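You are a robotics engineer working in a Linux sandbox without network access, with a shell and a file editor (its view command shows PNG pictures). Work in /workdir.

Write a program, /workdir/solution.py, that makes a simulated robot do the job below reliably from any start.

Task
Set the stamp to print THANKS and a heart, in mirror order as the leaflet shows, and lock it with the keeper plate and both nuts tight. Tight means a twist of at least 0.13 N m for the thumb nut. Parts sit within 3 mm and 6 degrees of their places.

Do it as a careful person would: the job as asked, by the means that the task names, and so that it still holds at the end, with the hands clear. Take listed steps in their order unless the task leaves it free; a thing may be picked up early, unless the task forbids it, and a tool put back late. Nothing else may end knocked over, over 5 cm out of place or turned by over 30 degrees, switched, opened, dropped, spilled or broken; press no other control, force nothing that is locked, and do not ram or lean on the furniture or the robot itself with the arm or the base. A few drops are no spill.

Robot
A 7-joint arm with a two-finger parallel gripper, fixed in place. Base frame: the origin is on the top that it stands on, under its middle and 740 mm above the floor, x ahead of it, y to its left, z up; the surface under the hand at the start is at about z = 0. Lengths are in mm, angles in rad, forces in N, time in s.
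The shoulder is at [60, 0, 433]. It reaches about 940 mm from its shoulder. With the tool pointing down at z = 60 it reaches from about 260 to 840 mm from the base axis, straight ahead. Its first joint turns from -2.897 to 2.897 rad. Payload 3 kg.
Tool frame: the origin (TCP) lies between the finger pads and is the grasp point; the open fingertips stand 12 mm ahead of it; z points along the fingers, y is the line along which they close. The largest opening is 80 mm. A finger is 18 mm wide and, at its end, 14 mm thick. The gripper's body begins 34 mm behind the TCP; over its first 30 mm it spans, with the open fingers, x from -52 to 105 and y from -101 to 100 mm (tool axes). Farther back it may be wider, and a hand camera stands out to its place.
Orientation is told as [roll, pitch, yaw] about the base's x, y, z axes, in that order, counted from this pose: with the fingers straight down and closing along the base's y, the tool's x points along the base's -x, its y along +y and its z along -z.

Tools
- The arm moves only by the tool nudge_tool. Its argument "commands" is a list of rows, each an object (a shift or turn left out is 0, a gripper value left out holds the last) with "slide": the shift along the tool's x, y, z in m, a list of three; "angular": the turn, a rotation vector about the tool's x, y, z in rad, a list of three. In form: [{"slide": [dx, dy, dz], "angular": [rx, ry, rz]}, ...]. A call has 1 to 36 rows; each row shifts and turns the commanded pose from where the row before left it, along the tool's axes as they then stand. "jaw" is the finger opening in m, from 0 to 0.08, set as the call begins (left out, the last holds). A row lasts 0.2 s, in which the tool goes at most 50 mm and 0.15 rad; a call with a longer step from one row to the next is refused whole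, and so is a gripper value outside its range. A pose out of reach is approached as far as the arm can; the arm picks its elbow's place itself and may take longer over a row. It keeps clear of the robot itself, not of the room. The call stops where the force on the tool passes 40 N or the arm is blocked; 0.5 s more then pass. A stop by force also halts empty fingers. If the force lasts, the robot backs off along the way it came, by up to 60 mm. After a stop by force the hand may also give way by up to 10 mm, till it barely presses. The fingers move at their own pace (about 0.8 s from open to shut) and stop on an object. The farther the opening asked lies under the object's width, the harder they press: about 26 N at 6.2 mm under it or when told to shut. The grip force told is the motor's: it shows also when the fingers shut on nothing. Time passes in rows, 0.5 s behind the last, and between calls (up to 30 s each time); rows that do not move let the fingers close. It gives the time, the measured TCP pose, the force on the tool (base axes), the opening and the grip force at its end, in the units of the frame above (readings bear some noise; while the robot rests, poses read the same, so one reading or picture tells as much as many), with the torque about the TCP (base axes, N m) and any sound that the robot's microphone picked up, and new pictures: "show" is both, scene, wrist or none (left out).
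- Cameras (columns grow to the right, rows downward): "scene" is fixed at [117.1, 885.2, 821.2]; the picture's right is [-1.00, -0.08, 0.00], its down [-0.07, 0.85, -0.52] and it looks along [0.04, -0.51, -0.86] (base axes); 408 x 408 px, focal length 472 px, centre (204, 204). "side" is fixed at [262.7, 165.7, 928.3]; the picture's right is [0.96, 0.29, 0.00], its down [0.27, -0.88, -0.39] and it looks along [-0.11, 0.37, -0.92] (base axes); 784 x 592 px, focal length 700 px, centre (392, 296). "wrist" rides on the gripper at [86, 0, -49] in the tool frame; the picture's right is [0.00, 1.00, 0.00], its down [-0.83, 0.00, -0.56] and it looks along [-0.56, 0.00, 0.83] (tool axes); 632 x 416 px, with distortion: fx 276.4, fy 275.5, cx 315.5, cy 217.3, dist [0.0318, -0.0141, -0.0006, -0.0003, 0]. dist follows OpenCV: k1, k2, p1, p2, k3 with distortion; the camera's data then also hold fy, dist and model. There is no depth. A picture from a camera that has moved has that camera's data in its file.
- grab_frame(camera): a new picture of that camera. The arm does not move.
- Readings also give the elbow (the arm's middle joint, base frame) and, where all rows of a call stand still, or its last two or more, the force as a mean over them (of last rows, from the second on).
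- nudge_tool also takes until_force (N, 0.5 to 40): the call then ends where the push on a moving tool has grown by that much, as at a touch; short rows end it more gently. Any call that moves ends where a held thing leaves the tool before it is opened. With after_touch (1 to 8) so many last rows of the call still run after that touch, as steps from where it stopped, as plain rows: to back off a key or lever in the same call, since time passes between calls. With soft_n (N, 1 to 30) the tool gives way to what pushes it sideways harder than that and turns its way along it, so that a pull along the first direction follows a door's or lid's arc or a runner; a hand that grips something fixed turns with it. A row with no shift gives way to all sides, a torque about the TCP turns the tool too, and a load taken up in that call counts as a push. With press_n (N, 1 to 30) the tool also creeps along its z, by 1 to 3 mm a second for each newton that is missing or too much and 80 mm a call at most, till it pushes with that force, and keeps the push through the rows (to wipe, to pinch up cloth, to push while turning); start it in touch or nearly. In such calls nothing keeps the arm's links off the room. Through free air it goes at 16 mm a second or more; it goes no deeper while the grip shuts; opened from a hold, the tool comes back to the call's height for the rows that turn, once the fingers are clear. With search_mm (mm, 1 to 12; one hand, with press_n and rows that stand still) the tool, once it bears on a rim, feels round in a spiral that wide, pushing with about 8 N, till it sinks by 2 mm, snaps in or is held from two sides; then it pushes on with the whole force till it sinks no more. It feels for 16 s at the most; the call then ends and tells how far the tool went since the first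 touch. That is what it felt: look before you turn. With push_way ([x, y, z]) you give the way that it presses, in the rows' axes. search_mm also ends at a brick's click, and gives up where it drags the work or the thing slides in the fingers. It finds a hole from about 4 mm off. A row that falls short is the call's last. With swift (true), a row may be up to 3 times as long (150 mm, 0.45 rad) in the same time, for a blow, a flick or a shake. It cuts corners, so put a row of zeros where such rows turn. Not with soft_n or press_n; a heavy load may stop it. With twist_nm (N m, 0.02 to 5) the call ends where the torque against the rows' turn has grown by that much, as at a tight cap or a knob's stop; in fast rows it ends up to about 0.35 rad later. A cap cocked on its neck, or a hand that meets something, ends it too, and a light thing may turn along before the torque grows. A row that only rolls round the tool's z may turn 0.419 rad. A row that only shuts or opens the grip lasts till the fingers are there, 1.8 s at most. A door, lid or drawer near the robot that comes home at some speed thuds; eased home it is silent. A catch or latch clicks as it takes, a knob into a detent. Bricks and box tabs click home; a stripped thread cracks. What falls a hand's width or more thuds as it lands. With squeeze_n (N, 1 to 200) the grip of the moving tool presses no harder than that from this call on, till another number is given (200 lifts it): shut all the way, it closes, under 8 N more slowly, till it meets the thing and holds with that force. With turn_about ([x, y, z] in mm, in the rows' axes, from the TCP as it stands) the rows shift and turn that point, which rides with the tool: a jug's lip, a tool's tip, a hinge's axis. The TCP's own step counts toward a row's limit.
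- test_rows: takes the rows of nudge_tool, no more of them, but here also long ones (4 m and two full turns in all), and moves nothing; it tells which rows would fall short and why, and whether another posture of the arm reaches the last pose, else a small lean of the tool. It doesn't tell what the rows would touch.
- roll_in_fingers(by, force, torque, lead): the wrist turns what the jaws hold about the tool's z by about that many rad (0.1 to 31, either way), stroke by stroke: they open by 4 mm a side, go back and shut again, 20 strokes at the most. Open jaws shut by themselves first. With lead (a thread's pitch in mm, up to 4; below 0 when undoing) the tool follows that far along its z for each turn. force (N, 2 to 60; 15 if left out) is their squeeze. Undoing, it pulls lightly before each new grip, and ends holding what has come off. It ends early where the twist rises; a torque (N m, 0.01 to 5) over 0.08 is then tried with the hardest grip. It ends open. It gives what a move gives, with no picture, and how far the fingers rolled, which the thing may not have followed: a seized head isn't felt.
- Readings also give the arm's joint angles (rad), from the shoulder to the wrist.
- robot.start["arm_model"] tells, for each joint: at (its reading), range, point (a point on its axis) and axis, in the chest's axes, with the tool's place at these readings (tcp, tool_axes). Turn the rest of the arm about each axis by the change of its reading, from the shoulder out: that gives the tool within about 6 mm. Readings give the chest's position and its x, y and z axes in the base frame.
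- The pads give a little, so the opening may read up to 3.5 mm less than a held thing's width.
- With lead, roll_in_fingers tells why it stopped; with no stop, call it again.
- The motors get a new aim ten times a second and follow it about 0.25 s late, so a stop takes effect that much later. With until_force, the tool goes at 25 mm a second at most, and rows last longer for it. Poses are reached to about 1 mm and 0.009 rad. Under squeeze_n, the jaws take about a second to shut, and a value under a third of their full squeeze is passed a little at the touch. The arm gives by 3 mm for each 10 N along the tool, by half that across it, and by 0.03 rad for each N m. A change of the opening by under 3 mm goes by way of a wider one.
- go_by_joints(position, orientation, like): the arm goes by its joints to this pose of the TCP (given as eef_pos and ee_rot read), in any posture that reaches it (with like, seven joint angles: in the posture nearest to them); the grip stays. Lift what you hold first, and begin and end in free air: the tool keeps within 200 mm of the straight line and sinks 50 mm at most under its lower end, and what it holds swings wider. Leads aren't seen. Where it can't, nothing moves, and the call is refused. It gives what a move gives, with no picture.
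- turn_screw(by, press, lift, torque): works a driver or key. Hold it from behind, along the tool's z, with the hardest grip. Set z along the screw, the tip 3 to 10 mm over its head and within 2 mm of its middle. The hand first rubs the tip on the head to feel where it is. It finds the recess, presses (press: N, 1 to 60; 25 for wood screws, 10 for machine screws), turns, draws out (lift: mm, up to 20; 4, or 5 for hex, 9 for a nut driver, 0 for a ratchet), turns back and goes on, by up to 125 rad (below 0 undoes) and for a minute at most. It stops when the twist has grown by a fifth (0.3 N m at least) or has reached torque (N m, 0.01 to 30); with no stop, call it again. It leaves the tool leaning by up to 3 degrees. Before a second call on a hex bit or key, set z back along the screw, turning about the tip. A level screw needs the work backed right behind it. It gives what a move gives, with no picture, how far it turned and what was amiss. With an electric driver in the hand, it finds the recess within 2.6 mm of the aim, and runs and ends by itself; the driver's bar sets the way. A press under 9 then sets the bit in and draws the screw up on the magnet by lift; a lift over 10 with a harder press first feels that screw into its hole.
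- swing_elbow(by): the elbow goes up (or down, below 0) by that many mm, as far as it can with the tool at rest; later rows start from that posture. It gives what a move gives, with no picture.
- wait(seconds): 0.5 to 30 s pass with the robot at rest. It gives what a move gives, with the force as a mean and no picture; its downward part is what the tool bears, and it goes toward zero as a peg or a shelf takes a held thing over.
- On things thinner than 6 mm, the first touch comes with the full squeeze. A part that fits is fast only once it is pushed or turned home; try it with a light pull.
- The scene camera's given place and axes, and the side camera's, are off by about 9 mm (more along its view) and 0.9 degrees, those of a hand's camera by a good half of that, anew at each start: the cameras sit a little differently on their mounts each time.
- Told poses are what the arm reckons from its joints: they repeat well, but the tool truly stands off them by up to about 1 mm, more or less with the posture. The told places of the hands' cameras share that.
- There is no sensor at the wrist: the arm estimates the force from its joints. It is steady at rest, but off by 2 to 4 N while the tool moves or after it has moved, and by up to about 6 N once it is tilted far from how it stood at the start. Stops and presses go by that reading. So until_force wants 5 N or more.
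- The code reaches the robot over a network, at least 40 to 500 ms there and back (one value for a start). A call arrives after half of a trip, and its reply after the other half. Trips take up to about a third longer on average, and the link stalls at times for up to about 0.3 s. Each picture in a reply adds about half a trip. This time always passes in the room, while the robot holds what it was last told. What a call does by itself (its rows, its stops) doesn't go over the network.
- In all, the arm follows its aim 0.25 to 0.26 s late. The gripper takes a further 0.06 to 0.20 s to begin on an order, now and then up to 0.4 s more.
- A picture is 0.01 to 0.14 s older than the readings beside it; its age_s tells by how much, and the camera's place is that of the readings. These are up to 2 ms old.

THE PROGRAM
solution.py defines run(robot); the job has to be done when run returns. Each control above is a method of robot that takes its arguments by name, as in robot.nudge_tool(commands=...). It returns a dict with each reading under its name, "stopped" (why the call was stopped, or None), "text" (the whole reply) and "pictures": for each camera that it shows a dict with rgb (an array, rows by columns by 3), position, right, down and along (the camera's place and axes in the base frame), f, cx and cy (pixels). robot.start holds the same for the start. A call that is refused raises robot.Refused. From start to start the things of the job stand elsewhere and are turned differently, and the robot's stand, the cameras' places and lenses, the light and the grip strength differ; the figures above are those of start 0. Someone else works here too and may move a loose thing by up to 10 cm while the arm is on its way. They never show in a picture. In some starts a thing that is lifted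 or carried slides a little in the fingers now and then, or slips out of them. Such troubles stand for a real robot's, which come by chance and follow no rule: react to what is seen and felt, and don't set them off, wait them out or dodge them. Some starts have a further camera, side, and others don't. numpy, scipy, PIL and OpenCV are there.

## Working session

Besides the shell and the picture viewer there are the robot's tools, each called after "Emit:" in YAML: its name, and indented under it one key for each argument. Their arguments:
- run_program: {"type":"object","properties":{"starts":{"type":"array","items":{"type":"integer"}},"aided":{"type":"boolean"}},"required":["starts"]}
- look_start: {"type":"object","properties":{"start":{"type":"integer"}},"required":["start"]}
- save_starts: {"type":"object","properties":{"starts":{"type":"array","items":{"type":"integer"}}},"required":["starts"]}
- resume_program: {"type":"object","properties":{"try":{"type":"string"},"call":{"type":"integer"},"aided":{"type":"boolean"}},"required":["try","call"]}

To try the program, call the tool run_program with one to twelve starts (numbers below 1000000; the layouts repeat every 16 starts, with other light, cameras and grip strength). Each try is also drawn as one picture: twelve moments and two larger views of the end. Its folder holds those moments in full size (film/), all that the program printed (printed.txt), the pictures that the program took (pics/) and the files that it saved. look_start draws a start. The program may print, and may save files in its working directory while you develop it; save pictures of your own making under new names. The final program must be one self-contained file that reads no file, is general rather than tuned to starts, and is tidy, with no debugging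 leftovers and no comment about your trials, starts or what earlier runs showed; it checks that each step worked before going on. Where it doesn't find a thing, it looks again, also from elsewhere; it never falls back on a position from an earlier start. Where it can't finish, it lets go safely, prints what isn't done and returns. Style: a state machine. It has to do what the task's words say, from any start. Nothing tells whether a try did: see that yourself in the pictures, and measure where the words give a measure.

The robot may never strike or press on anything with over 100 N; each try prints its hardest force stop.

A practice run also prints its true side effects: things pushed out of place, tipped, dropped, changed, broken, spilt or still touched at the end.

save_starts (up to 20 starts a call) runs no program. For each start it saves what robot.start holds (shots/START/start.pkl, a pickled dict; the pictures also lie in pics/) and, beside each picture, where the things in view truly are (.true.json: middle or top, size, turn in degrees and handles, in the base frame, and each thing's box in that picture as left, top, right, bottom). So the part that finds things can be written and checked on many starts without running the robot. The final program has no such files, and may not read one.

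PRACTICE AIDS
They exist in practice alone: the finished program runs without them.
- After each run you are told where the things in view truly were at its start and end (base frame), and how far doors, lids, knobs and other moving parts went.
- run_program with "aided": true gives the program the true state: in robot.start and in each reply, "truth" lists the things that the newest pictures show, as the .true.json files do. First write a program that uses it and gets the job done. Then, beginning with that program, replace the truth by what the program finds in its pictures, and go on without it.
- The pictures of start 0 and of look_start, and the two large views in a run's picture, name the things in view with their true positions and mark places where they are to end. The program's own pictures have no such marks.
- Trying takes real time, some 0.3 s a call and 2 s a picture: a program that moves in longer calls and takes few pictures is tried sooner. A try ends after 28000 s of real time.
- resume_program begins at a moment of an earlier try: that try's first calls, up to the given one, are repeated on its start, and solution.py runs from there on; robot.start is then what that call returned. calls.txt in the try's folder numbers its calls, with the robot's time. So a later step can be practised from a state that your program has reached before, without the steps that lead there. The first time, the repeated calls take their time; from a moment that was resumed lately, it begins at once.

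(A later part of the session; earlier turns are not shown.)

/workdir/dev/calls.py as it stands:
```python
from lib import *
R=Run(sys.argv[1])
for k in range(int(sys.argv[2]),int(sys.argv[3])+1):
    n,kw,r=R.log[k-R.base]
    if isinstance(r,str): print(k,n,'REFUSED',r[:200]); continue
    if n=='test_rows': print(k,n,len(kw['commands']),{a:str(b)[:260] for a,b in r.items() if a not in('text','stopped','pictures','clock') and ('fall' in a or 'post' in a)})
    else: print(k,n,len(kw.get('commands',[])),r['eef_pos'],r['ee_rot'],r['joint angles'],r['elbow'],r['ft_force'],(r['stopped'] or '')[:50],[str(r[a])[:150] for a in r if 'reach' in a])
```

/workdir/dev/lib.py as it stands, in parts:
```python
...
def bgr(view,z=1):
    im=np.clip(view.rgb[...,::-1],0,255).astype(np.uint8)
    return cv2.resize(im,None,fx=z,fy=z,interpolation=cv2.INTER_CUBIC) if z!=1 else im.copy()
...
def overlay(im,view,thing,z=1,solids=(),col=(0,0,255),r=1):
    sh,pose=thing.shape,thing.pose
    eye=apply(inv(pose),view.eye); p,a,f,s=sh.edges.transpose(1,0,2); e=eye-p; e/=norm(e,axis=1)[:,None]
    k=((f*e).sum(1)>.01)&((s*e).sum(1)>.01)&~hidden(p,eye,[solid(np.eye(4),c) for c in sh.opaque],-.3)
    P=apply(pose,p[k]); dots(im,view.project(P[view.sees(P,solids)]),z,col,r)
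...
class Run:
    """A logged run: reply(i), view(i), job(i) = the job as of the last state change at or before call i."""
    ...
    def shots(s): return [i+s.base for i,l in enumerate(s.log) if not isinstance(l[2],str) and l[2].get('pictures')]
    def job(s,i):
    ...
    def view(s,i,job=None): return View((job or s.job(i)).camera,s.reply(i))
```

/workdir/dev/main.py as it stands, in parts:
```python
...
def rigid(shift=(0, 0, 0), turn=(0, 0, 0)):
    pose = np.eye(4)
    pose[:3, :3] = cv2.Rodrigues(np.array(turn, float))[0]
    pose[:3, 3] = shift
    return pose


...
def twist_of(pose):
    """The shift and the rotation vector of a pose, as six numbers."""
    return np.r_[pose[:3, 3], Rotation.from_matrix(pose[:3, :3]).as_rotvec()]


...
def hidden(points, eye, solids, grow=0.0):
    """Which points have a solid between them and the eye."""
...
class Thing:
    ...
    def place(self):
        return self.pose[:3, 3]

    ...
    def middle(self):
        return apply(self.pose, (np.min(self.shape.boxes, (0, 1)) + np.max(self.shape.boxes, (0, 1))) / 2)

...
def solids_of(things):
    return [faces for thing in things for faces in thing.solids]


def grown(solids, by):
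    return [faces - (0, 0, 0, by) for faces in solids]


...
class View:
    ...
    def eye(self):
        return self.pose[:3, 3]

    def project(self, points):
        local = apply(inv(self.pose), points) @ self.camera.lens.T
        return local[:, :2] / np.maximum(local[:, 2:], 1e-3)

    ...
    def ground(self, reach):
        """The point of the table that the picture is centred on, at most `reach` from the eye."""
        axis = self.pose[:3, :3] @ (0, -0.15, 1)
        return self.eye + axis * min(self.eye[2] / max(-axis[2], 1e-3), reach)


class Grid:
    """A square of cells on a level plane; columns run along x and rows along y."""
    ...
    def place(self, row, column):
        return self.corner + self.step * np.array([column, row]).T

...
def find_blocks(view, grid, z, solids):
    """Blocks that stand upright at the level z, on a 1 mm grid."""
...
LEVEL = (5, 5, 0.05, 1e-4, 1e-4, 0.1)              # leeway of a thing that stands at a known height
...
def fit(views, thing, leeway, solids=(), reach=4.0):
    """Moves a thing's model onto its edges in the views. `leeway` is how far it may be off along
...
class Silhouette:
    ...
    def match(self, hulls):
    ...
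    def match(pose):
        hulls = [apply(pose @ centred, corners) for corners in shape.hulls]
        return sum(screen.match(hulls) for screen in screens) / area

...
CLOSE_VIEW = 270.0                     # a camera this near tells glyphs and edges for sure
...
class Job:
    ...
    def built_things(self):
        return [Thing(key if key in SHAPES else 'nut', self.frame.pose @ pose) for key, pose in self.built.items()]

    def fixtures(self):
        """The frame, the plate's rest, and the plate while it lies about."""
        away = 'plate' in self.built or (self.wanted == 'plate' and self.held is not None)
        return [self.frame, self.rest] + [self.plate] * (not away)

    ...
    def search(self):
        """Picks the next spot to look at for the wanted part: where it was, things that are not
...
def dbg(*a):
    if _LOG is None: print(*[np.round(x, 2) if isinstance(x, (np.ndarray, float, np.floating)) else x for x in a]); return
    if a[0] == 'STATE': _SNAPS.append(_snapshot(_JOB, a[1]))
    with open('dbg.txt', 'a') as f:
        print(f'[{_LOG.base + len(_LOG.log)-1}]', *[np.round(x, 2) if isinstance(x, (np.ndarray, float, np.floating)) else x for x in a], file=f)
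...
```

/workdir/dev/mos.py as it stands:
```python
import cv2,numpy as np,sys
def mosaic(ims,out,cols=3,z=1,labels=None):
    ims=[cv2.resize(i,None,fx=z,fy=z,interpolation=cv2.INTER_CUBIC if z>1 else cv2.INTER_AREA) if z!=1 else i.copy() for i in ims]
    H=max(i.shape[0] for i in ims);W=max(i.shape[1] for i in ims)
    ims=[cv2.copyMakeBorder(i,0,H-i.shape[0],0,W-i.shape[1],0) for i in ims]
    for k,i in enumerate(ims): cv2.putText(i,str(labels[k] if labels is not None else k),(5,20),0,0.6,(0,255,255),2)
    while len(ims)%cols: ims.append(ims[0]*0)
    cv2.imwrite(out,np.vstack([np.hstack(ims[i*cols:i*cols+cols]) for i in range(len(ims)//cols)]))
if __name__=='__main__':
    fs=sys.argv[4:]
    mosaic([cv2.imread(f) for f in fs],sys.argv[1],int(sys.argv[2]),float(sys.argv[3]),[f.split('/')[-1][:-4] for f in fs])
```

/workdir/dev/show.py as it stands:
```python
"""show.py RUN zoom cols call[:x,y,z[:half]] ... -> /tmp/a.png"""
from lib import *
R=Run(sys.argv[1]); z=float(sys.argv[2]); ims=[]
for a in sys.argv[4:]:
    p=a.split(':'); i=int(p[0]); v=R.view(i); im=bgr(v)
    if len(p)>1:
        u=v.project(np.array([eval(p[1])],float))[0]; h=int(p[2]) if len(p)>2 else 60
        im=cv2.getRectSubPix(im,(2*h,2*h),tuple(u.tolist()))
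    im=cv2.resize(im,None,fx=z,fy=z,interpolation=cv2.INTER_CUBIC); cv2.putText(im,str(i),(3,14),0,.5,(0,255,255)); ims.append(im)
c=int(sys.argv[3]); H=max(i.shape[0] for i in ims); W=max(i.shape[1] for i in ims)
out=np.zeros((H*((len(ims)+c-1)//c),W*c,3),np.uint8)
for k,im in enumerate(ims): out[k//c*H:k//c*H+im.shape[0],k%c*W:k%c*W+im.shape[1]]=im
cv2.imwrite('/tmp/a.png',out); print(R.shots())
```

```bash
cd /workdir; grep -A30 'STATE SET_PLATE' runs/023_start9/dbg.txt | cut -c1-170 | head -24; grep -A400 'STATE SET_PLATE' runs/023_start10/dbg.txt | grep -v "refit\|lumps\|built\|STATE RUN_DOWN\|   nut\|STATE SEARCH\|STATE CHOOSE\|STATE RECOVER" | cut -c1-130 | head -120
```

```text
[225] STATE SET_PLATE plate 365.9
[228] SETBACK INJECTED drop
[228] STATE RECOVER plate 368.8
[229]    DROPPED [ 245.47 -312.26   52.14    1.  ]
[230] STATE EXAMINE plate 371.6
[232]    plate? 0.73 [ 235.11 -298.53   -0.82   -0.07    0.04    1.65] 0.8
[232]    plate? 0.78 [ 235.1  -298.56   -1.13   -0.08    0.04    1.65] 0.8
[232]    plate? 0.65 [ 234.96 -295.93    1.3    -0.07    0.07    1.65] 0.77
[232] STATE APPROACH plate 373.3
[237]    unwind True [-1.11  0.1   0.1   2.2  -0.02  0.84  0.41] [ 347.9  -460.7   338.     -0.     -0.     -1.41]
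[237] SETBACK no grip has room
[237] STATE RECOVER plate 381.5
[238] STATE CHOOSE plate 382.8
[238] STATE APPROACH plate 382.8
[238]    unwind False [-1.1   0.07  0.09  2.18 -0.01  0.88  0.41] [ 348.   -460.4   357.8    -0.     -0.01   -1.41]
[238] SETBACK no grip has room
[238] STATE RECOVER plate 382.8
[239] STATE CHOOSE plate 384.3
[239] STATE APPROACH plate 384.3
[239]    unwind False [-1.1   0.04  0.09  2.16 -0.01  0.93  0.41] [ 348.1  -460.7   378.     -0.     -0.01   -1.41]
[239] SETBACK no grip has room
[239] STATE RECOVER plate 384.3
[240] STATE CHOOSE plate 385.8
[240] STATE APPROACH plate 385.8
[279] STATE SET_PLATE plate 421.5
[282] SETBACK INJECTED drop
[283]    DROPPED [494.23 186.75  50.41   1.  ]
[284] STATE EXAMINE plate 426.8
[286]    plate? 0.81 [473.44 131.74  11.49  -0.     0.01   2.85] 0.97
[286]    plate? 0.76 [473.43 131.72  11.34  -0.     0.01   2.85] 0.97
[286]    plate? 0.71 [469.55 133.02  12.56  -0.05   0.01   2.85] 0.83
[286] STATE APPROACH plate 428.4
[287]    grip [473.44 131.74  25.79   0.     0.    -0.3 ] True 43.4 60.4 3.78 1 30.34
[288]    measure plate [473.55 132.35  11.5 ] 163.02 0.0 0.94
[288] STATE GRIP plate 432.5
[293]    shut [ 0.45 -0.05 -0.89  0.   -0.    0.  ] 43.2 37.7
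[293] STATE SET_PLATE plate 440.7
[295]    load [ 0.08 -0.12  0.03  0.05 -0.07  0.02] 0.73 43.2
[298]    down [  -0.19   -0.23    0.36    0.07   -0.08 -179.03] [0.0, 2.0, 0.2] True
[300] STATE APPROACH nut 451.3
[301]    grip [622.76 161.55  14.51   0.     0.    -0.  ] True 20.4 37.4 1.04 1 35.0
[302]    measure nut [569.56 155.09  -0.49] -0.3 0.0 0.81
[302]    measure nut [622.76 161.55  -0.49] -0.05 0.0 0.0
[302] STATE APPROACH nut 453.3
[303]    grip [569.56 155.09  14.51   0.     0.    -0.01] True 20.4 37.4 1.04 1 34.96
[304]    measure nut [569.31 155.08  -0.49] -0.71 0.0 0.89
[304]    measure nut [569.32 155.08  -0.49] -0.85 0.0 0.89
[304] STATE GRIP nut 455.0
[308]    shut [-0.11  0.52 -0.51  0.    0.    0.  ] 19.6 37.8
[308] STATE SET_NUT nut 461.9
[310]    load [ 0.59 -0.09  0.09  0.02  0.68 -0.  ] 0.91 19.6
[314]    down [ 0.2  -0.11  0.15 -0.03 -0.25 29.86] [0.7, 1.6, 0.7] True
[595] STATE TIGHTEN nut 982.9
[639]    twist -0.17 [0.48 0.3  0.31] [20.2 19.8 20.2 20.5 20.9 21.1 21.1 20.8 20.3 19.8 20.2 20.5 20.9 21.1 21.1 20.8 20.2 19.8 2
[640] STATE APPROACH nut 1029.8
[641]    grip [309.6   87.35  15.5    0.    -0.12   2.1 ] False 20.4 37.4 9.58 1 31.53
[642]    measure nut [309.45  88.42  -0.49] 0.28 0.0 0.95
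[642]    measure nut [309.46  88.43  -0.49] 0.34 0.0 0.94
[642] STATE GRIP nut 1033.4
[647]    shut [-0.35  0.58  0.1   0.   -0.   -0.  ] 20.7 38.0
[647] STATE PUT_ASIDE nut 1041.1
[648]    aside [495.66 169.56  15.6    0.    -0.12   1.53] 0.0
[650] SETBACK INJECTED drop
[651]    DROPPED [433.1  141.96  45.81   1.  ]
[652] STATE EXAMINE nut 1046.6
[654]    measure nut [374.53 125.05  -0.49] 0.05 0.0 0.53
[654] STATE APPROACH nut 1048.2
[655]    grip [374.72 124.61  14.51   0.     0.     3.14] True 20.4 37.4 1.04 1 29.7
[656] STATE EXAMINE nut 1051.5
[658]    measure nut [375.06 125.13  -0.49] 0.0 0.0 0.51
[660]    measure T [375.33 107.69  -0.49] 161.16 0.0 0.33
[660]    measure nut [377.73 123.4   -0.49] 0.0 0.0 0.47
[662]    pose [371.13 126.65   9.4 ] 91.3 9.88 0.77 0.85
[662] STATE APPROACH nut 1060.5
[663]    grip [371.13 126.65  19.62  -0.     0.75   2.84] False 20.4 34.4 18.18 2 37.43
[664]    measure T [376.67 120.68  -0.49] 159.12 0.0 0.3
[664]    measure nut [379.24 124.24  -0.49] 0.0 0.0 0.43
[664]    measure nut [376.01 124.78   9.44] 117.13 90.03 0.53
[664] STATE EXAMINE nut 1067.8
[666]    measure nut [375.51 124.68  -0.49] -0.14 0.0 0.62
[668]    measure nut [378.63 121.7   -0.49] 0.0 0.0 0.46
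[670]    pose [370.98 126.58   9.21] 89.52 9.69 0.73 0.82
[670] STATE APPROACH nut 1077.7
[671]    grip [370.98 126.58  19.34  -0.    -0.42   2.8 ] False 20.4 34.4 17.31 1 29.8
[672]    measure nut [365.59 128.34   9.54] 165.22 89.41 1.0
[672] STATE GRIP nut 1084.8
[676]    shut [-0.06  0.59  0.22  0.   -0.    0.  ] 19.4 38.5
[676] STATE PUT_ASIDE nut 1091.6
[677]    aside [283.66 289.56  15.26   0.     0.75   3.33] 22.49
[681]    measure nut [287.16 287.67  -0.49] 0.0 0.0 0.38
[681] STATE APPROACH nut 1100.3
[681] STATE EXAMINE nut 1100.3
[683]    measure nut [287.38 288.77  -0.49] 0.17 0.0 0.68
[683] STATE APPROACH nut 1102.7
[684]    grip [287.38 288.77  14.51   0.     0.     3.14] True 20.4 37.4 1.04 1 35.0
[685]    measure nut [286.91 288.7   -0.49] 0.8 0.0 0.77
[685]    measure nut [286.89 288.7   -0.49] 1.07 0.0 0.77
[685] STATE GRIP nut 1104.7
[690]    shut [ 0.29 -0.1  -0.31 -0.    0.   -0.  ] 20.5 38.5
[690] STATE SET_NUT nut 1112.5
[692] SETBACK stopped in row 8: the held thing left the tool; the commanded pose is now the measured one
[693]    DROPPED [389.92 282.33  46.81   1.  ]
[694] STATE EXAMINE nut 1117.0
[696] STATE APPROACH nut 1118.7
[696] STATE EXAMINE nut 1118.7
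[702]    measure nut [336.02 395.21  -0.49] 0.32 0.0 0.47
[702]    pose [339.28 396.57   9.76] 91.56 10.24 0.82 0.93
[702] STATE APPROACH nut 1127.9
[703]    grip [339.58 396.75  22.7    0.03  -0.25   2.08] False 10.7 24.7 33.28 1 -17.5
[704]    measure nut [343.7  399.47   9.91] 30.73 88.72 0.9
[704] STATE GRIP nut 1132.7
[708]    shut [ 0.05 -0.32  0.02  0.   -0.   -0.  ] 10.7 38.1
[708] STATE PUT_ASIDE nut 1139.5
[709]    aside [299.66 297.56  21.92   0.     0.75   3.31] 90.0
[710] SETBACK stopped in row 3: the held thing left the tool; the commanded pose is now the measured one
[711]    DROPPED [343.08 398.82  52.61   1.  ]
[712] STATE EXAMINE nut 1144.3
[714] STATE APPROACH nut 1145.9
[714] STATE EXAMINE nut 1145.9
[718]    measure nut [335.38 389.66  -0.49] 0.57 0.0 0.44
[720]    pose [337.28 390.77   9.28] 91.54 9.77 0.79 0.96
[720] STATE APPROACH nut 1154.1
[721]    grip [336.99 390.59  22.7   -0.03  -0.25   2.14] False 10.7 24.7 33.27 1 -11.72
[722]    measure nut [332.6  388.07   9.71] -148.97 88.98 0.88
[722] STATE GRIP nut 1160.8
[726]    shut [-0.36 -0.18  0.14  0.   -0.    0.  ] 10.7 38.3
[726] STATE PUT_ASIDE nut 1167.3
[727]    aside [299.66 297.56  21.7    0.     0.75   3.38] 90.0
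[728] SETBACK stopped in row 3: the held thing left the tool; the commanded pose is now the measured one
[729]    DROPPED [331.18 386.39  56.     1.  ]
[730] STATE EXAMINE nut 1172.4
[732] STATE APPROACH nut 1174.0
[732] STATE EXAMINE nut 1174.0
[736]    measure nut [334.92 388.93  -0.49] 0.07 0.0 0.37
[738]    pose [337.81 390.63   9.46] 88.19 9.95 0.8 0.99
[738] STATE APPROACH nut 1182.0
[739]    grip [337.47 390.41  22.72  -0.03  -0.25   2.15] False 10.7 24.7 33.29 1 -11.56
[740]    measure nut [332.9  387.96   9.9 ] -148.65 88.58 0.88
[740] STATE GRIP nut 1188.8
[744]    shut [ 0.23 -0.05 -0.19 -0.    0.    0.  ] 10.7 38.5
[744] STATE PUT_ASIDE nut 1195.7
[745]    aside [299.66 297.56  21.69   0.     0.75   3.39] 90.0
[749] STATE APPROACH nut 1209.3
[749] STATE EXAMINE nut 1209.3
```

```bash
cd /workdir; awk -F'[][]' '$2>=309 && $2<=400' runs/023_start10/dbg.txt | grep "nut \[\|refit" | awk 'NR%1==0' | cut -c1-90 | head -24; echo ...; awk -F'[][]' '$2>=400 && $2<=596' runs/023_start10/dbg.txt | grep "  nut \["| cut -c1-60 | tr '\n' ' '; echo; awk -F'[][]' '$2>=749' runs/023_start10/dbg.txt | grep -v lumps| cut -c1-130 | head -50;  grep -B12 "does not go" runs/023_start10/dbg.txt | cut -c1-130
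```

```text
[310]    refit frame [ 0.98 -0.11  0.01  0.   -0.   -0.19] 0.9
[317]    refit frame [-0.62 -0.43  0.   -0.   -0.    0.21] 0.71
[317]    nut [100.07  -0.26  25.69] 0.93
[323]    refit frame [-0.33  0.01  0.   -0.   -0.    0.13] 0.6
[323]    nut [100.16  -0.37  25.04] 0.96
[329]    refit frame [ 0.26 -0.13  0.   -0.   -0.   -0.  ] 0.62
[329]    nut [100.13  -0.31  24.35] 0.95
[335]    refit frame [ 0.39  0.21  0.   -0.   -0.    0.1 ] 0.71
[335]    nut [100.11  -0.3   23.95] 0.95
[341]    refit frame [-0.18 -0.1   0.    0.   -0.   -0.1 ] 0.57
[341]    nut [100.1   -0.29  23.12] 0.95
[347]    refit frame [-0.09  0.12  0.    0.   -0.    0.07] 0.6
[347]    nut [100.12  -0.29  22.45] 0.96
[353]    refit frame [ 0.1  -0.03  0.    0.   -0.    0.1 ] 0.64
[353]    nut [100.11  -0.26  21.99] 0.96
[359]    refit frame [-0.08  0.03  0.   -0.   -0.    0.12] 0.62
[359]    nut [100.13  -0.28  21.28] 0.96
[366]    refit frame [-0.12 -0.01  0.   -0.   -0.   -0.01] 0.62
[366]    nut [100.08  -0.21  20.57] 0.95
[373]    refit frame [ 0.29  0.02  0.   -0.   -0.    0.02] 0.68
[373]    nut [100.11  -0.3   20.21] 0.95
[381]    refit frame [-0.17 -0.3   0.   -0.   -0.    0.03] 0.66
[381]    nut [100.13  -0.3   19.86] 0.95
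[390]    refit frame [ 0.06 -0.04  0.   -0.   -0.   -0.25] 0.61
...
[406]    nut [100.12  -0.36  19.86] 0.95 [414]    nut [100.1   -0.34  19.86] 0.96 [423]    nut [100.16  -0.39  19.84] 0.95 [430]    nut [100.14  -0.31  19.56] 0.95 [437]    nut [100.14  -0.26  19.73] 0.95 [447]    nut [100.13  -0.3   19.62] 0.97 [455]    nut [100.13  -0.27  19.66] 0.96 [463]    nut [100.12  -0.27  19.81] 0.91 [469]    nut [100.09  -0.25  19.76] 0.97 [479]    nut [100.16  -0.34  19.84] 0.97 [487]    nut [100.18  -0.34  19.74] 0.97 [496]    nut [100.1   -0.25  19.66] 0.93 [503]    nut [100.14  -0.23  19.56] 0.93 [510]    nut [100.11  -0.3   19.92] 0.96 [518]    nut [100.12  -0.3   19.88] 0.97 [525]    nut [100.14  -0.32  19.84] 0.96 [533]    nut [100.18  -0.31  19.72] 0.95 [540]    nut [100.16  -0.31  19.68] 0.89 [548]    nut [100.16  -0.3   19.9 ] 0.93 [557]    nut [100.15  -0.27  19.95] 0.93 [566]    nut [100.16  -0.3   19.71] 0.93 [574]    nut [100.14  -0.27  19.75] 0.93 [582]    nut [100.14  -0.29  19.78] 0.96 [590]    nut [100.16  -0.23  19.51] 0.89 
[749] STATE APPROACH nut 1209.3
[749] STATE SEARCH nut 1209.3
[749] STATE EXAMINE nut 1209.3
[751] STATE APPROACH nut 1211.8
[751] STATE SEARCH nut 1211.8
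[751] STATE EXAMINE nut 1211.8
[755]    measure nut [312.38 297.06  -0.49] -0.18 0.0 0.32
[757]    pose [311.51 300.1    9.62] 93.01 10.11 0.81 0.8
[757] STATE APPROACH nut 1220.8
[758]    grip [311.51 300.1   16.62   0.     0.75   1.84] False 20.4 34.4 16.02 2 10.86
[759]    measure nut [312.74 294.47   9.36] -73.81 87.81 0.45
[759] STATE EXAMINE nut 1225.8
[765]    pose [311.26 300.04   8.6 ] 89.03 9.09 0.8 0.9
[765] STATE APPROACH nut 1234.1
[766]    grip [311.26 300.04  23.56  -0.     0.5    1.83] False 20.4 34.4 21.45 1 31.09
[767]    measure nut [312.83 294.54   9.32] -75.21 88.6 0.95
[767] STATE GRIP nut 1240.0
[774]    shut [ 0.13 -0.16  0.09 -0.   -0.    0.  ] 19.4 37.4
[774] STATE PUT_ASIDE nut 1249.8
[775]    aside [299.66 297.56  18.7    0.    -0.42   4.05] 36.32
[776] SETBACK stopped in row 9: the held thing left the tool; the commanded pose is now the measured one
[776] STATE RECOVER nut 1252.5
[777]    DROPPED [309.11 298.36  53.93   1.  ]
[778] STATE EXAMINE nut 1254.6
[780] STATE APPROACH nut 1256.0
[781]    grip [295.38 418.73  16.37   0.    -0.25   1.57] False 20.4 37.4 10.25 1 -11.1
[782]    measure nut [294.12 420.1   -0.49] -0.07 0.0 0.98
[782] STATE GRIP nut 1258.8
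[787]    shut [-0.42 -0.7   0.43 -0.   -0.    0.  ] 20.4 37.8
[787] STATE PUT_ASIDE nut 1266.6
[788]    aside [299.66 297.56  16.8    0.    -0.25   1.4 ] 0.0
[792]    measure nut [299.86 299.41  -0.49] 0.43 0.0 0.97
[792] STATE APPROACH nut 1280.5
[793]    grip [299.86 299.41  14.51   0.     0.     1.58] True 20.4 37.4 1.04 1 34.37
[794]    measure nut [299.82 299.24  -0.49] -0.32 0.0 0.95
[794]    measure nut [299.79 299.25  -0.49] 0.09 0.0 0.97
[794] STATE GRIP nut 1282.4
[798]    shut [ 0.28 -0.34  0.09  0.   -0.   -0.01] 19.6 37.6
[798] STATE SET_NUT nut 1289.1
[800]    load [ 0.21 -0.01  0.29  0.02  0.67 -0.  ] 0.82 19.6
[800]    refit frame [-0.91  0.45  0.   -0.    0.    0.19] 0.69
[806]    down [-0.5   0.   -2.51  0.25 -0.13 89.73] [-0.3, 3.5, -0.2] False
[807] STATE RUN_DOWN nut 1299.8
[809]    refit frame [-0.19 -0.28 -0.01  0.   -0.   -0.14] 0.58
[809]    nut [-100.      0.02   24.37] 0.26
[809] SETBACK the nut is not on the stud
[809] STATE RECOVER nut 1302.9
[811] STATE CHOOSE nut 1305.7
[811] STATE APPROACH nut 1305.7
[811] STATE SEARCH nut 1305.7
[56] STATE SET_BLOCK T 104.1
[58]    load [-0.59  0.01 -0.54 -0.02  0.06  0.  ] 0.82 21.1
[58]    refit frame [-0.05  0.38  0.    0.   -0.    0.05] 0.87
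[61]    down [-2.68 -0.16  2.42  0.14 -0.04  0.1 ] [0.4, 1.1, 0.5] True
[62] STATE SET_BLOCK T 110.9
[64]    load [-0.59  0.02 -0.6  -0.03 -0.16  0.01] 0.82 21.1
[64]    refit frame [-0.12  0.17  0.    0.   -0.    0.07] 0.93
[67]    down [-2.68  0.09  2.7   0.12 -0.2   0.03] [1.1, 1.6, 0.2] True
[68] STATE SET_BLOCK T 117.9
[70]    load [-0.62  0.01 -0.59 -0.01  0.    0.01] 0.84 21.1
[70]    refit frame [ 0.17 -0.15  0.01  0.   -0.    0.01] 0.91
[75]    down [-1.49 -0.08  2.47 -0.24  0.2   0.03] [1.5, 2.2, 2.4] True
[76] SETBACK the part does not go down into its place
```

```bash
cd /workdir/dev; python3 show.py 023_start8 3 4 100:727,154,12:65 109:642,13,12:65 111:642,13,12:65 98:727,154,12:65 >/dev/null; cp /tmp/a.png /tmp/b.png;  python3 show.py 023_start10 3 4 304:569,155,8:65 794:300,299,8:65 782:294,420,8:65 809:399,281,25:65 >/dev/null; python3 -c "
import cv2,numpy as np; cv2.imwrite('/tmp/a.png',np.vstack([cv2.imread('/tmp/b.png'),cv2.imread('/tmp/a.png')]))"; awk -F'[][]' '$2>=15 && $2<=110' ../runs/023_start10/dbg.txt | grep "down\|mount\|built\|SETB\|shut" | cut -c1-130
```

```text
[15]    mount [ 88.25   2.74 -52.9 ] -0.49 19 [507.66 265.56  -0.49] 174.71
[21]    shut [-0.28  0.08  0.09  0.    0.   -0.  ] 17.2 37.8
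[24] SETBACK INJECTED drop
[37]    shut [ 0.06 -0.46  0.39  0.   -0.    0.  ] 21.3 38.3
[42]    down [-2.17  0.49  2.5  -0.01  0.01  0.1 ] [-1.3, 0.5, 2.0] True
[48]    down [-2.84  0.2   2.4  -0.04 -0.    0.18] [0.1, 1.1, 1.4] True
[55]    down [-2.65  0.77  2.5  -0.06  0.06 -0.2 ] [0.3, 0.1, 0.7] True
[61]    down [-2.68 -0.16  2.42  0.14 -0.04  0.1 ] [0.4, 1.1, 0.5] True
[67]    down [-2.68  0.09  2.7   0.12 -0.2   0.03] [1.1, 1.6, 0.2] True
[75]    down [-1.49 -0.08  2.47 -0.24  0.2   0.03] [1.5, 2.2, 2.4] True
[76] SETBACK the part does not go down into its place
[89]    shut [0.16 0.25 0.09 0.   0.   0.  ] 21.3 38.1
[95]    down [-2.19  0.01  0.91 -0.2   0.07  0.01] [-0.8, 2.4, 1.1] True
[99]    built T [54.83 -0.39  8.   -0.   -0.    0.15] 0.66 0.81
[105]    shut [ 0.19  0.02  0.19 -0.   -0.   -0.  ] 21.3 37.8
[110]    down [-2.37  0.15  5.67  0.13 -0.02 -0.09] [-2.0, 0.7, -0.2] True
```

View /tmp/a.png

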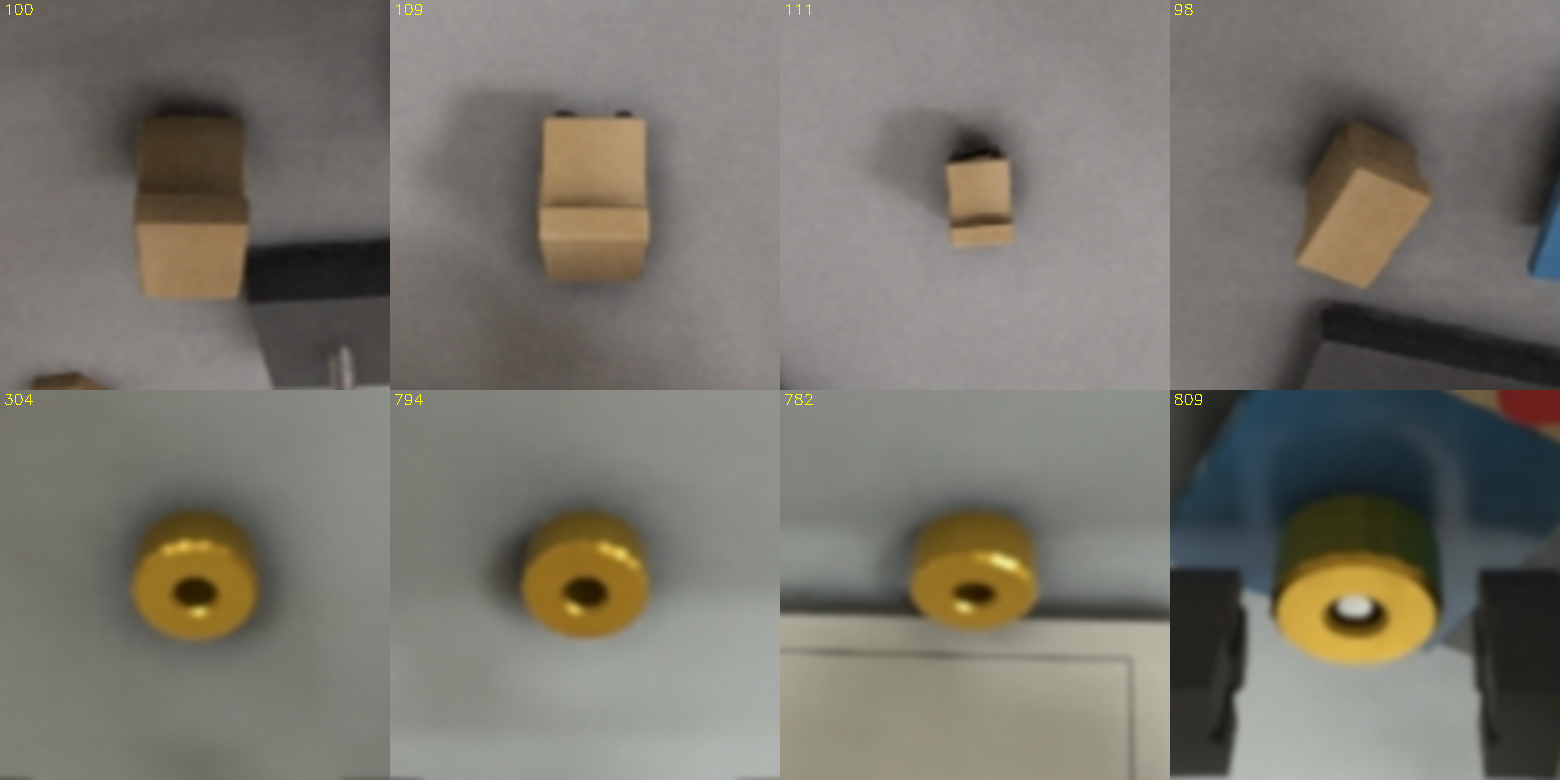

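```bash
cd /workdir/dev; awk -F'[][]' '$2>=24 && $2<=44' ../runs/023_start10/dbg.txt | grep -v lumps | cut -c1-130; python3 calls.py 023_start10 33 43 | cut -c1-150; python3 calls.py 023_start10 87 95 | cut -c1-150; python3 show.py 023_start10 1.2 2 33 58 64 91 | tail -1 | cut -c1-200
```

```text
[24] SETBACK INJECTED drop
[24] STATE RECOVER T 61.3
[26] STATE PUT_ASIDE T 63.7
[27]    aside [299.66 305.56  20.6    0.     0.     1.4 ] 0.0
[31]    measure T [313.73 327.73  -0.49] -124.45 0.0 0.81
[31] STATE APPROACH T 70.4
[32]    grip [314.86 329.38  20.51   0.     0.     0.97] True 21.7 39.7 0.59 1 31.92
[33]    measure T [313.73 327.29  -0.49] -123.42 0.0 0.83
[33]    measure T [313.73 327.3   -0.49] -123.36 0.0 0.83
[33] STATE GRIP T 72.7
[37]    shut [ 0.06 -0.46  0.39  0.   -0.    0.  ] 21.3 38.3
[37] STATE SET_BLOCK T 79.4
[39]    load [ 1.1   0.07 -2.46 -0.01  1.67  0.01] 0.79 21.1
[39]    refit frame [ 0.32 -0.05  0.    0.   -0.    0.01] 0.78
[42]    down [-2.17  0.49  2.5  -0.01  0.01  0.1 ] [-1.3, 0.5, 2.0] True
[43] STATE SET_BLOCK T 89.3
33 nudge_tool 5 [314.5, 329.7, 71.3] [0.004, 0.0, 0.969] [0.827, 0.55, 0.024, 2.557, -0.279, 0.037, 0.159] [218.0, 175.2, 658.9] [-2.0, 2.2, -1.7]  []
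34 nudge_tool 4 [314.8, 329.2, 46.7] [0.002, -0.003, 0.99] [0.859, 0.635, -0.007, 2.522, -0.29, -0.019, 0.154] [226.0, 192.0, 639.1] [-0.1, 0.8, -0.1]
35 nudge_tool 11 [315.0, 328.7, 21.0] [0.002, -0.003, 0.99] [0.878, 0.721, -0.024, 2.48, -0.286, -0.065, 0.155] [234.1, 207.1, 615.9] [-0.6, 1.3, 0.0]
36 nudge_tool 2 [314.9, 328.5, 21.0] [0.002, -0.003, 0.99] [0.878, 0.721, -0.026, 2.48, -0.286, -0.065, 0.155] [234.1, 207.1, 615.9] [-0.7, 1.3, 0.2] 
37 nudge_tool 1 [314.9, 328.5, 20.9] [0.002, -0.003, 0.99] [0.878, 0.721, -0.026, 2.48, -0.286, -0.065, 0.155] [234.1, 207.1, 615.9] [-0.7, 1.5, 0.3] 
38 test_rows 8 {}
39 nudge_tool 19 [559.0, 261.1, 67.2] [-0.002, 0.005, 3.046] [-0.066, 0.843, 0.478, 2.019, -0.843, 0.478, -1.997] [347.0, 19.0, 588.1] [-0.4, 0.4, 0.6
40 nudge_tool 2 [556.3, 261.3, 61.4] [0.0, 0.029, 3.051] [-0.037, 0.843, 0.445, 2.028, -0.885, 0.443, -1.957] [347.2, 24.9, 587.0] [-0.5, 0.3, 0.6]  [
41 nudge_tool 4 [556.8, 261.3, 40.0] [0.0, 0.029, 3.051] [-0.01, 0.895, 0.414, 1.991, -0.909, 0.421, -1.939] [354.0, 30.0, 572.1] [-2.6, 1.0, 0.5]  []
42 nudge_tool 5 [556.9, 261.4, 33.2] [0.0, 0.029, 3.051] [-0.002, 0.911, 0.403, 1.981, -0.916, 0.414, -1.934] [356.0, 32.0, 567.0] [-1.3, 0.5, 2.0] st
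43 nudge_tool 2 [555.9, 260.6, 39.8] [0.0, 0.029, 3.051] [-0.009, 0.894, 0.412, 1.995, -0.911, 0.417, -1.936] [353.9, 29.9, 572.0] [-0.2, 1.6, 1.1]  [
87 nudge_tool 11 [551.8, 169.3, 20.5] [0.002, 0.002, 2.286] [-0.023, 0.848, 0.248, 2.108, -0.764, 0.272, -1.4] [349.8, 14.0, 582.0] [0.8, 1.5, 0.6]  [
88 nudge_tool 2 [551.8, 169.2, 20.6] [0.002, 0.002, 2.286] [-0.023, 0.848, 0.248, 2.11, -0.764, 0.272, -1.4] [349.8, 14.0, 582.0] [0.9, 1.5, 0.6]  []
89 nudge_tool 1 [551.8, 169.2, 20.6] [0.002, 0.002, 2.286] [-0.023, 0.848, 0.248, 2.11, -0.764, 0.272, -1.4] [349.8, 14.0, 582.0] [0.9, 1.6, 0.7]  []
90 test_rows 5 {}
91 nudge_tool 9 [558.3, 261.0, 66.3] [-0.001, -0.002, 3.047] [-0.077, 0.85, 0.49, 2.018, -0.848, 0.489, -1.998] [347.9, 17.0, 587.0] [1.8, 1.0, -0.2] 
92 nudge_tool 2 [558.4, 260.9, 58.6] [0.004, 0.019, 3.048] [-0.047, 0.859, 0.457, 2.012, -0.881, 0.461, -1.962] [348.9, 23.1, 583.0] [0.2, 2.5, 0.4]  
93 nudge_tool 4 [558.3, 260.9, 36.4] [0.004, 0.019, 3.048] [-0.021, 0.911, 0.424, 1.977, -0.908, 0.438, -1.944] [356.0, 27.9, 567.0] [0.1, 2.6, 0.7]  
94 nudge_tool 2 [558.4, 260.7, 37.8] [0.004, 0.019, 3.046] [-0.023, 0.908, 0.426, 1.979, -0.906, 0.44, -1.946] [356.0, 28.1, 568.0] [-0.5, 2.5, 0.6]  
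95 nudge_tool 5 [558.5, 260.7, 29.1] [0.004, 0.019, 3.048] [-0.012, 0.929, 0.414, 1.965, -0.915, 0.429, -1.939] [358.9, 29.9, 562.0] [-0.8, 2.4, 1.1] 
[0, 2, 3, 4, 5, 6, 7, 9, 11, 13, 15, 17, 31, 33, 39, 45, 51, 58, 64, 70, 83, 85, 91, 99, 101, 107, 113, 123, 125, 136, 138, 140, 142, 144, 156, 158, 164, 171, 173, 181, 187, 197, 199, 211, 213, 220, 2
```

```bash
cd /workdir/dev; python3 - <<'E'
from lib import *
R=Run('023_start10'); ims=[]
for k,kk in ((39,43),(45,49),(91,100)):
    j=R.job(kk); v=R.view(k,j)
    if k==91: j=R.job(90)
    t=Thing('T',v.tool@j.held); print(twist_of(j.held@rigid(turn=np.pi*Y))[:3], j.held[:3,:3].round(3).tolist())
    s=fit([v],t,(5,0.3,5,0.005,0.2,0.005),reach=5); print('  fit',twist_of(inv(t.pose)@s.pose)*(1,1,1,57,57,57),s.support)
    im=bgr(v,3); overlay(im,v,t,3); u=v.project(t.middle[None])[0]*3
    ims.append(cv2.getRectSubPix(im,(520,520),tuple(u.tolist())))
cv2.imwrite('/tmp/a.png',np.hstack(ims))
E
```

```text
[ 3.36 -0.04 23.3 ] [[1.0, -0.0, 0.029], [-0.0, -1.0, -0.0], [0.029, 0.0, -1.0]]
  fit [-0.55  0.02 -0.51  0.    0.08  0.  ] 0.7857142857142857
[ 3.36 -0.02 23.3 ] [[1.0, -0.0, 0.029], [-0.0, -1.0, -0.001], [0.029, 0.001, -1.0]]
  fit [-0.62  0.01 -0.6  -0.04 -0.04 -0.01] 0.8253968253968254
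[ 2.08 -0.   21.09] [[1.0, -0.0, 0.0], [0.0, -1.0, -0.0], [-0.0, -0.0, -1.0]]
  fit [0.52 0.13 1.09 0.04 1.19 0.07] 0.8583333333333333
```

View /tmp/a.png

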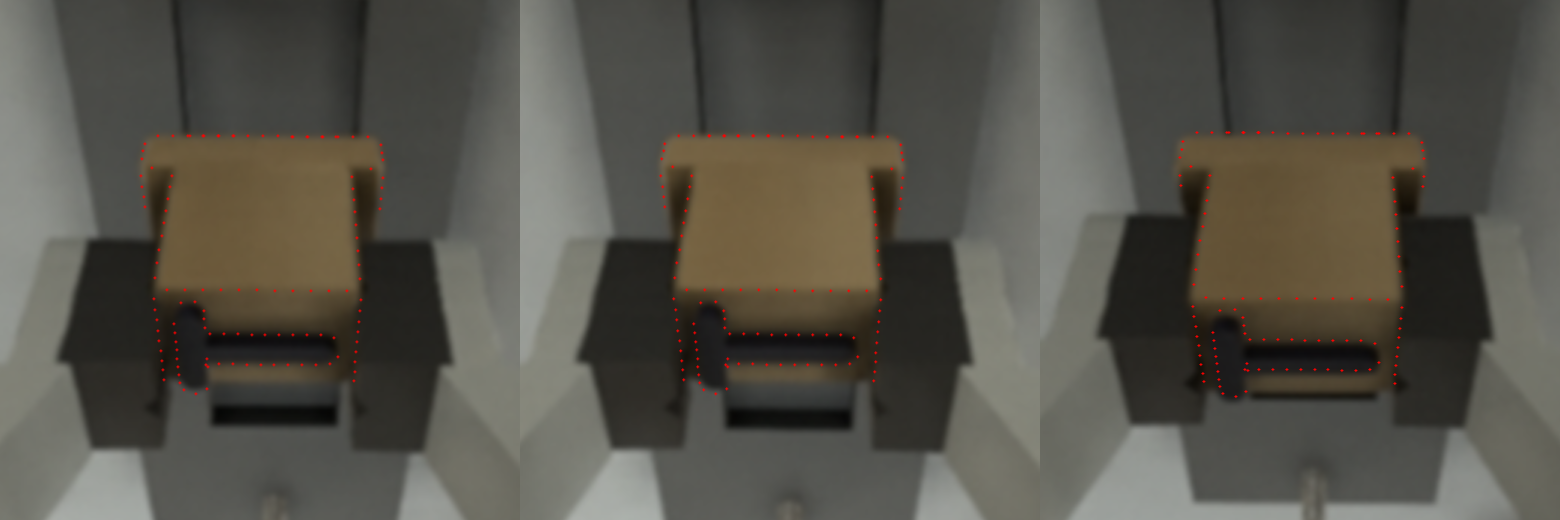

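```bash
cd /workdir; python3 - <<'E'
import glob,re,numpy as np
for d in sorted(glob.glob('runs/01[89]*')+glob.glob('runs/02[13]*')):
    ev=[];w=None;n=0
    for l in open(d+'/dbg.txt'):
        m=re.search(r'STATE (\w+) (\w+)',l)
        if m: w=m[2]
        if 'shut' in l: n+=1
        m=re.search(r'load \[(.*?)\]',l)
        if m:
            v=np.array(m[1].split(),float)
            if len(v)==6 and (np.abs(v[:3]).max()>1.9 or np.abs(v[3:]).max()>3): ev.append(f'{w}:slide{v[[0,2,4]].round(1).tolist()}')
        m=re.search(r'SETBACK (stopped in row (\d+): )?the held',l)
        if m: ev.append(f'{w}:DROP{m[2]}')
    print(d[5:],n,'picks',' '.join(ev))
E
```

```text
018_start0 30 picks H:DROP10
018_start1 0 picks 
018_start2 7 picks 
018_start3 15 picks K:slide[-0.7, -3.2, 0.9]
018_start4 23 picks H:slide[-0.8, -2.4, 0.4]
018_start5 1 picks T:DROP11
018_start6 15 picks 
018_start7 3 picks H:DROP18
019_start0 21 picks H:slide[1.4, -1.2, -3.4] N:slide[0.3, -2.3, 1.3] S:DROP8
019_start1 14 picks 
019_start2 14 picks nut:slide[-0.9, 0.3, 3.3]
019_start4 14 picks 
019_start5 14 picks N:slide[-0.9, -2.2, 4.1] nut:DROP7
019_start7 14 picks H:DROP15 heart:DROP10 nut:DROP11
021_start0 16 picks heart:DROPNone nut:slide[-0.4, -3.8, -0.1]
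023_start10 25 picks T:slide[1.1, -2.5, 1.7] nut:DROP8 nut:DROP3 nut:DROP3 nut:DROP9
023_start11 12 picks T:slide[0.3, -2.9, 0.8] S:slide[-0.9, -2.8, 5.5]
023_start8 6 picks 
023_start9 13 picks 
```

```bash
cd /workdir/dev; cat > t32.py <<'E'
from lib import *
import re
rows=[]
for tag in sys.argv[1:]:
    R=Run(tag)
    ks=sorted({int(m[1]) for l in open(R.dir+'/dbg.txt') if (m:=re.match(r'\[(\d+)\]\s+measure (?!nut|plate)',l))})
    for k in ks:
        if k not in R.shots() or k<20: continue
        j=R.job(k); j.held=None; v=R.view(k,j)
        screens=j.room.screens+grown(solids_of(j.built_things()),2)
        for t in find_blocks(v,Grid(v.ground(600),min(v.eye[2],420),1),j.room.table,screens):
            if t.seen_from<CLOSE_VIEW and not hidden(t.place[None]+Z,v.eye,solids_of(j.fixtures()))[0]:
                s=fit([v],t,LEVEL,solids_of(j.fixtures()+j.built_things()))
                sc=sorted(t.scores.values())
                rows.append((round(float(sc[-1]),2),round(float(sc[-2]),2),round(float(s.support),2),t.name,tag,k,int(t.seen_from),t.place[:2].round().tolist()))
a=np.array([r[:3] for r in rows]); ok=a[:,2]>0.65
print(len(rows),ok.sum(),np.percentile(a[ok,0],(0,2,5,10,50)))
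for r in sorted(r for r in rows if r[2]>0.55)[:22]: print(r)
E
python3 t32.py 023_start8 023_start9 023_start10 023_start11 019_start7 019_start0 019_start4
```

```text
131 124 [0.64 0.71 0.76 0.8  0.88]
(0.64, 0.48, 0.88, 'S', '019_start0', 169, 136, [215.0, 624.0])
(0.7, 0.55, 0.96, 'A', '019_start0', 47, 140, [-120.0, 439.0])
(0.71, 0.52, 0.72, 'T', '023_start8', 111, 259, [640.0, 15.0])
(0.71, 0.61, 0.88, 'N', '023_start10', 101, 162, [710.0, 103.0])
(0.73, 0.63, 0.94, 'N', '019_start7', 57, 143, [251.0, 501.0])
(0.75, 0.53, 0.96, 'A', '019_start0', 56, 144, [-146.0, 359.0])
(0.76, 0.53, 0.86, 'K', '019_start4', 146, 149, [241.0, 332.0])
(0.76, 0.55, 0.75, 'K', '019_start4', 136, 143, [-108.0, 258.0])
(0.77, 0.67, 0.83, 'N', '023_start11', 33, 202, [821.0, 292.0])
(0.77, 0.68, 0.97, 'N', '019_start7', 90, 134, [250.0, 501.0])
(0.78, 0.57, 0.81, 'T', '023_start10', 31, 165, [313.0, 327.0])
(0.8, 0.5, 0.9, 'S', '019_start7', 125, 136, [306.0, 352.0])
(0.8, 0.53, 0.89, 'S', '019_start0', 119, 143, [192.0, 709.0])
(0.8, 0.73, 0.95, 'H', '019_start7', 43, 137, [312.0, 619.0])
(0.81, 0.38, 0.78, 'heart', '019_start0', 47, 129, [-77.0, 479.0])
(0.81, 0.4, 0.88, 'S', '019_start4', 189, 144, [121.0, 564.0])
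(0.81, 0.52, 0.88, 'A', '023_start9', 36, 161, [394.0, -165.0])
(0.81, 0.53, 0.98, 'K', '019_start0', 101, 142, [-58.0, 397.0])
(0.81, 0.54, 0.79, 'S', '019_start0', 171, 141, [215.0, 623.0])
(0.81, 0.54, 0.89, 'A', '019_start0', 58, 143, [-147.0, 359.0])
(0.81, 0.54, 0.95, 'K', '019_start7', 107, 137, [-118.0, 400.0])
(0.81, 0.71, 0.86, 'N', '023_start9', 138, 145, [247.0, -428.0])
```

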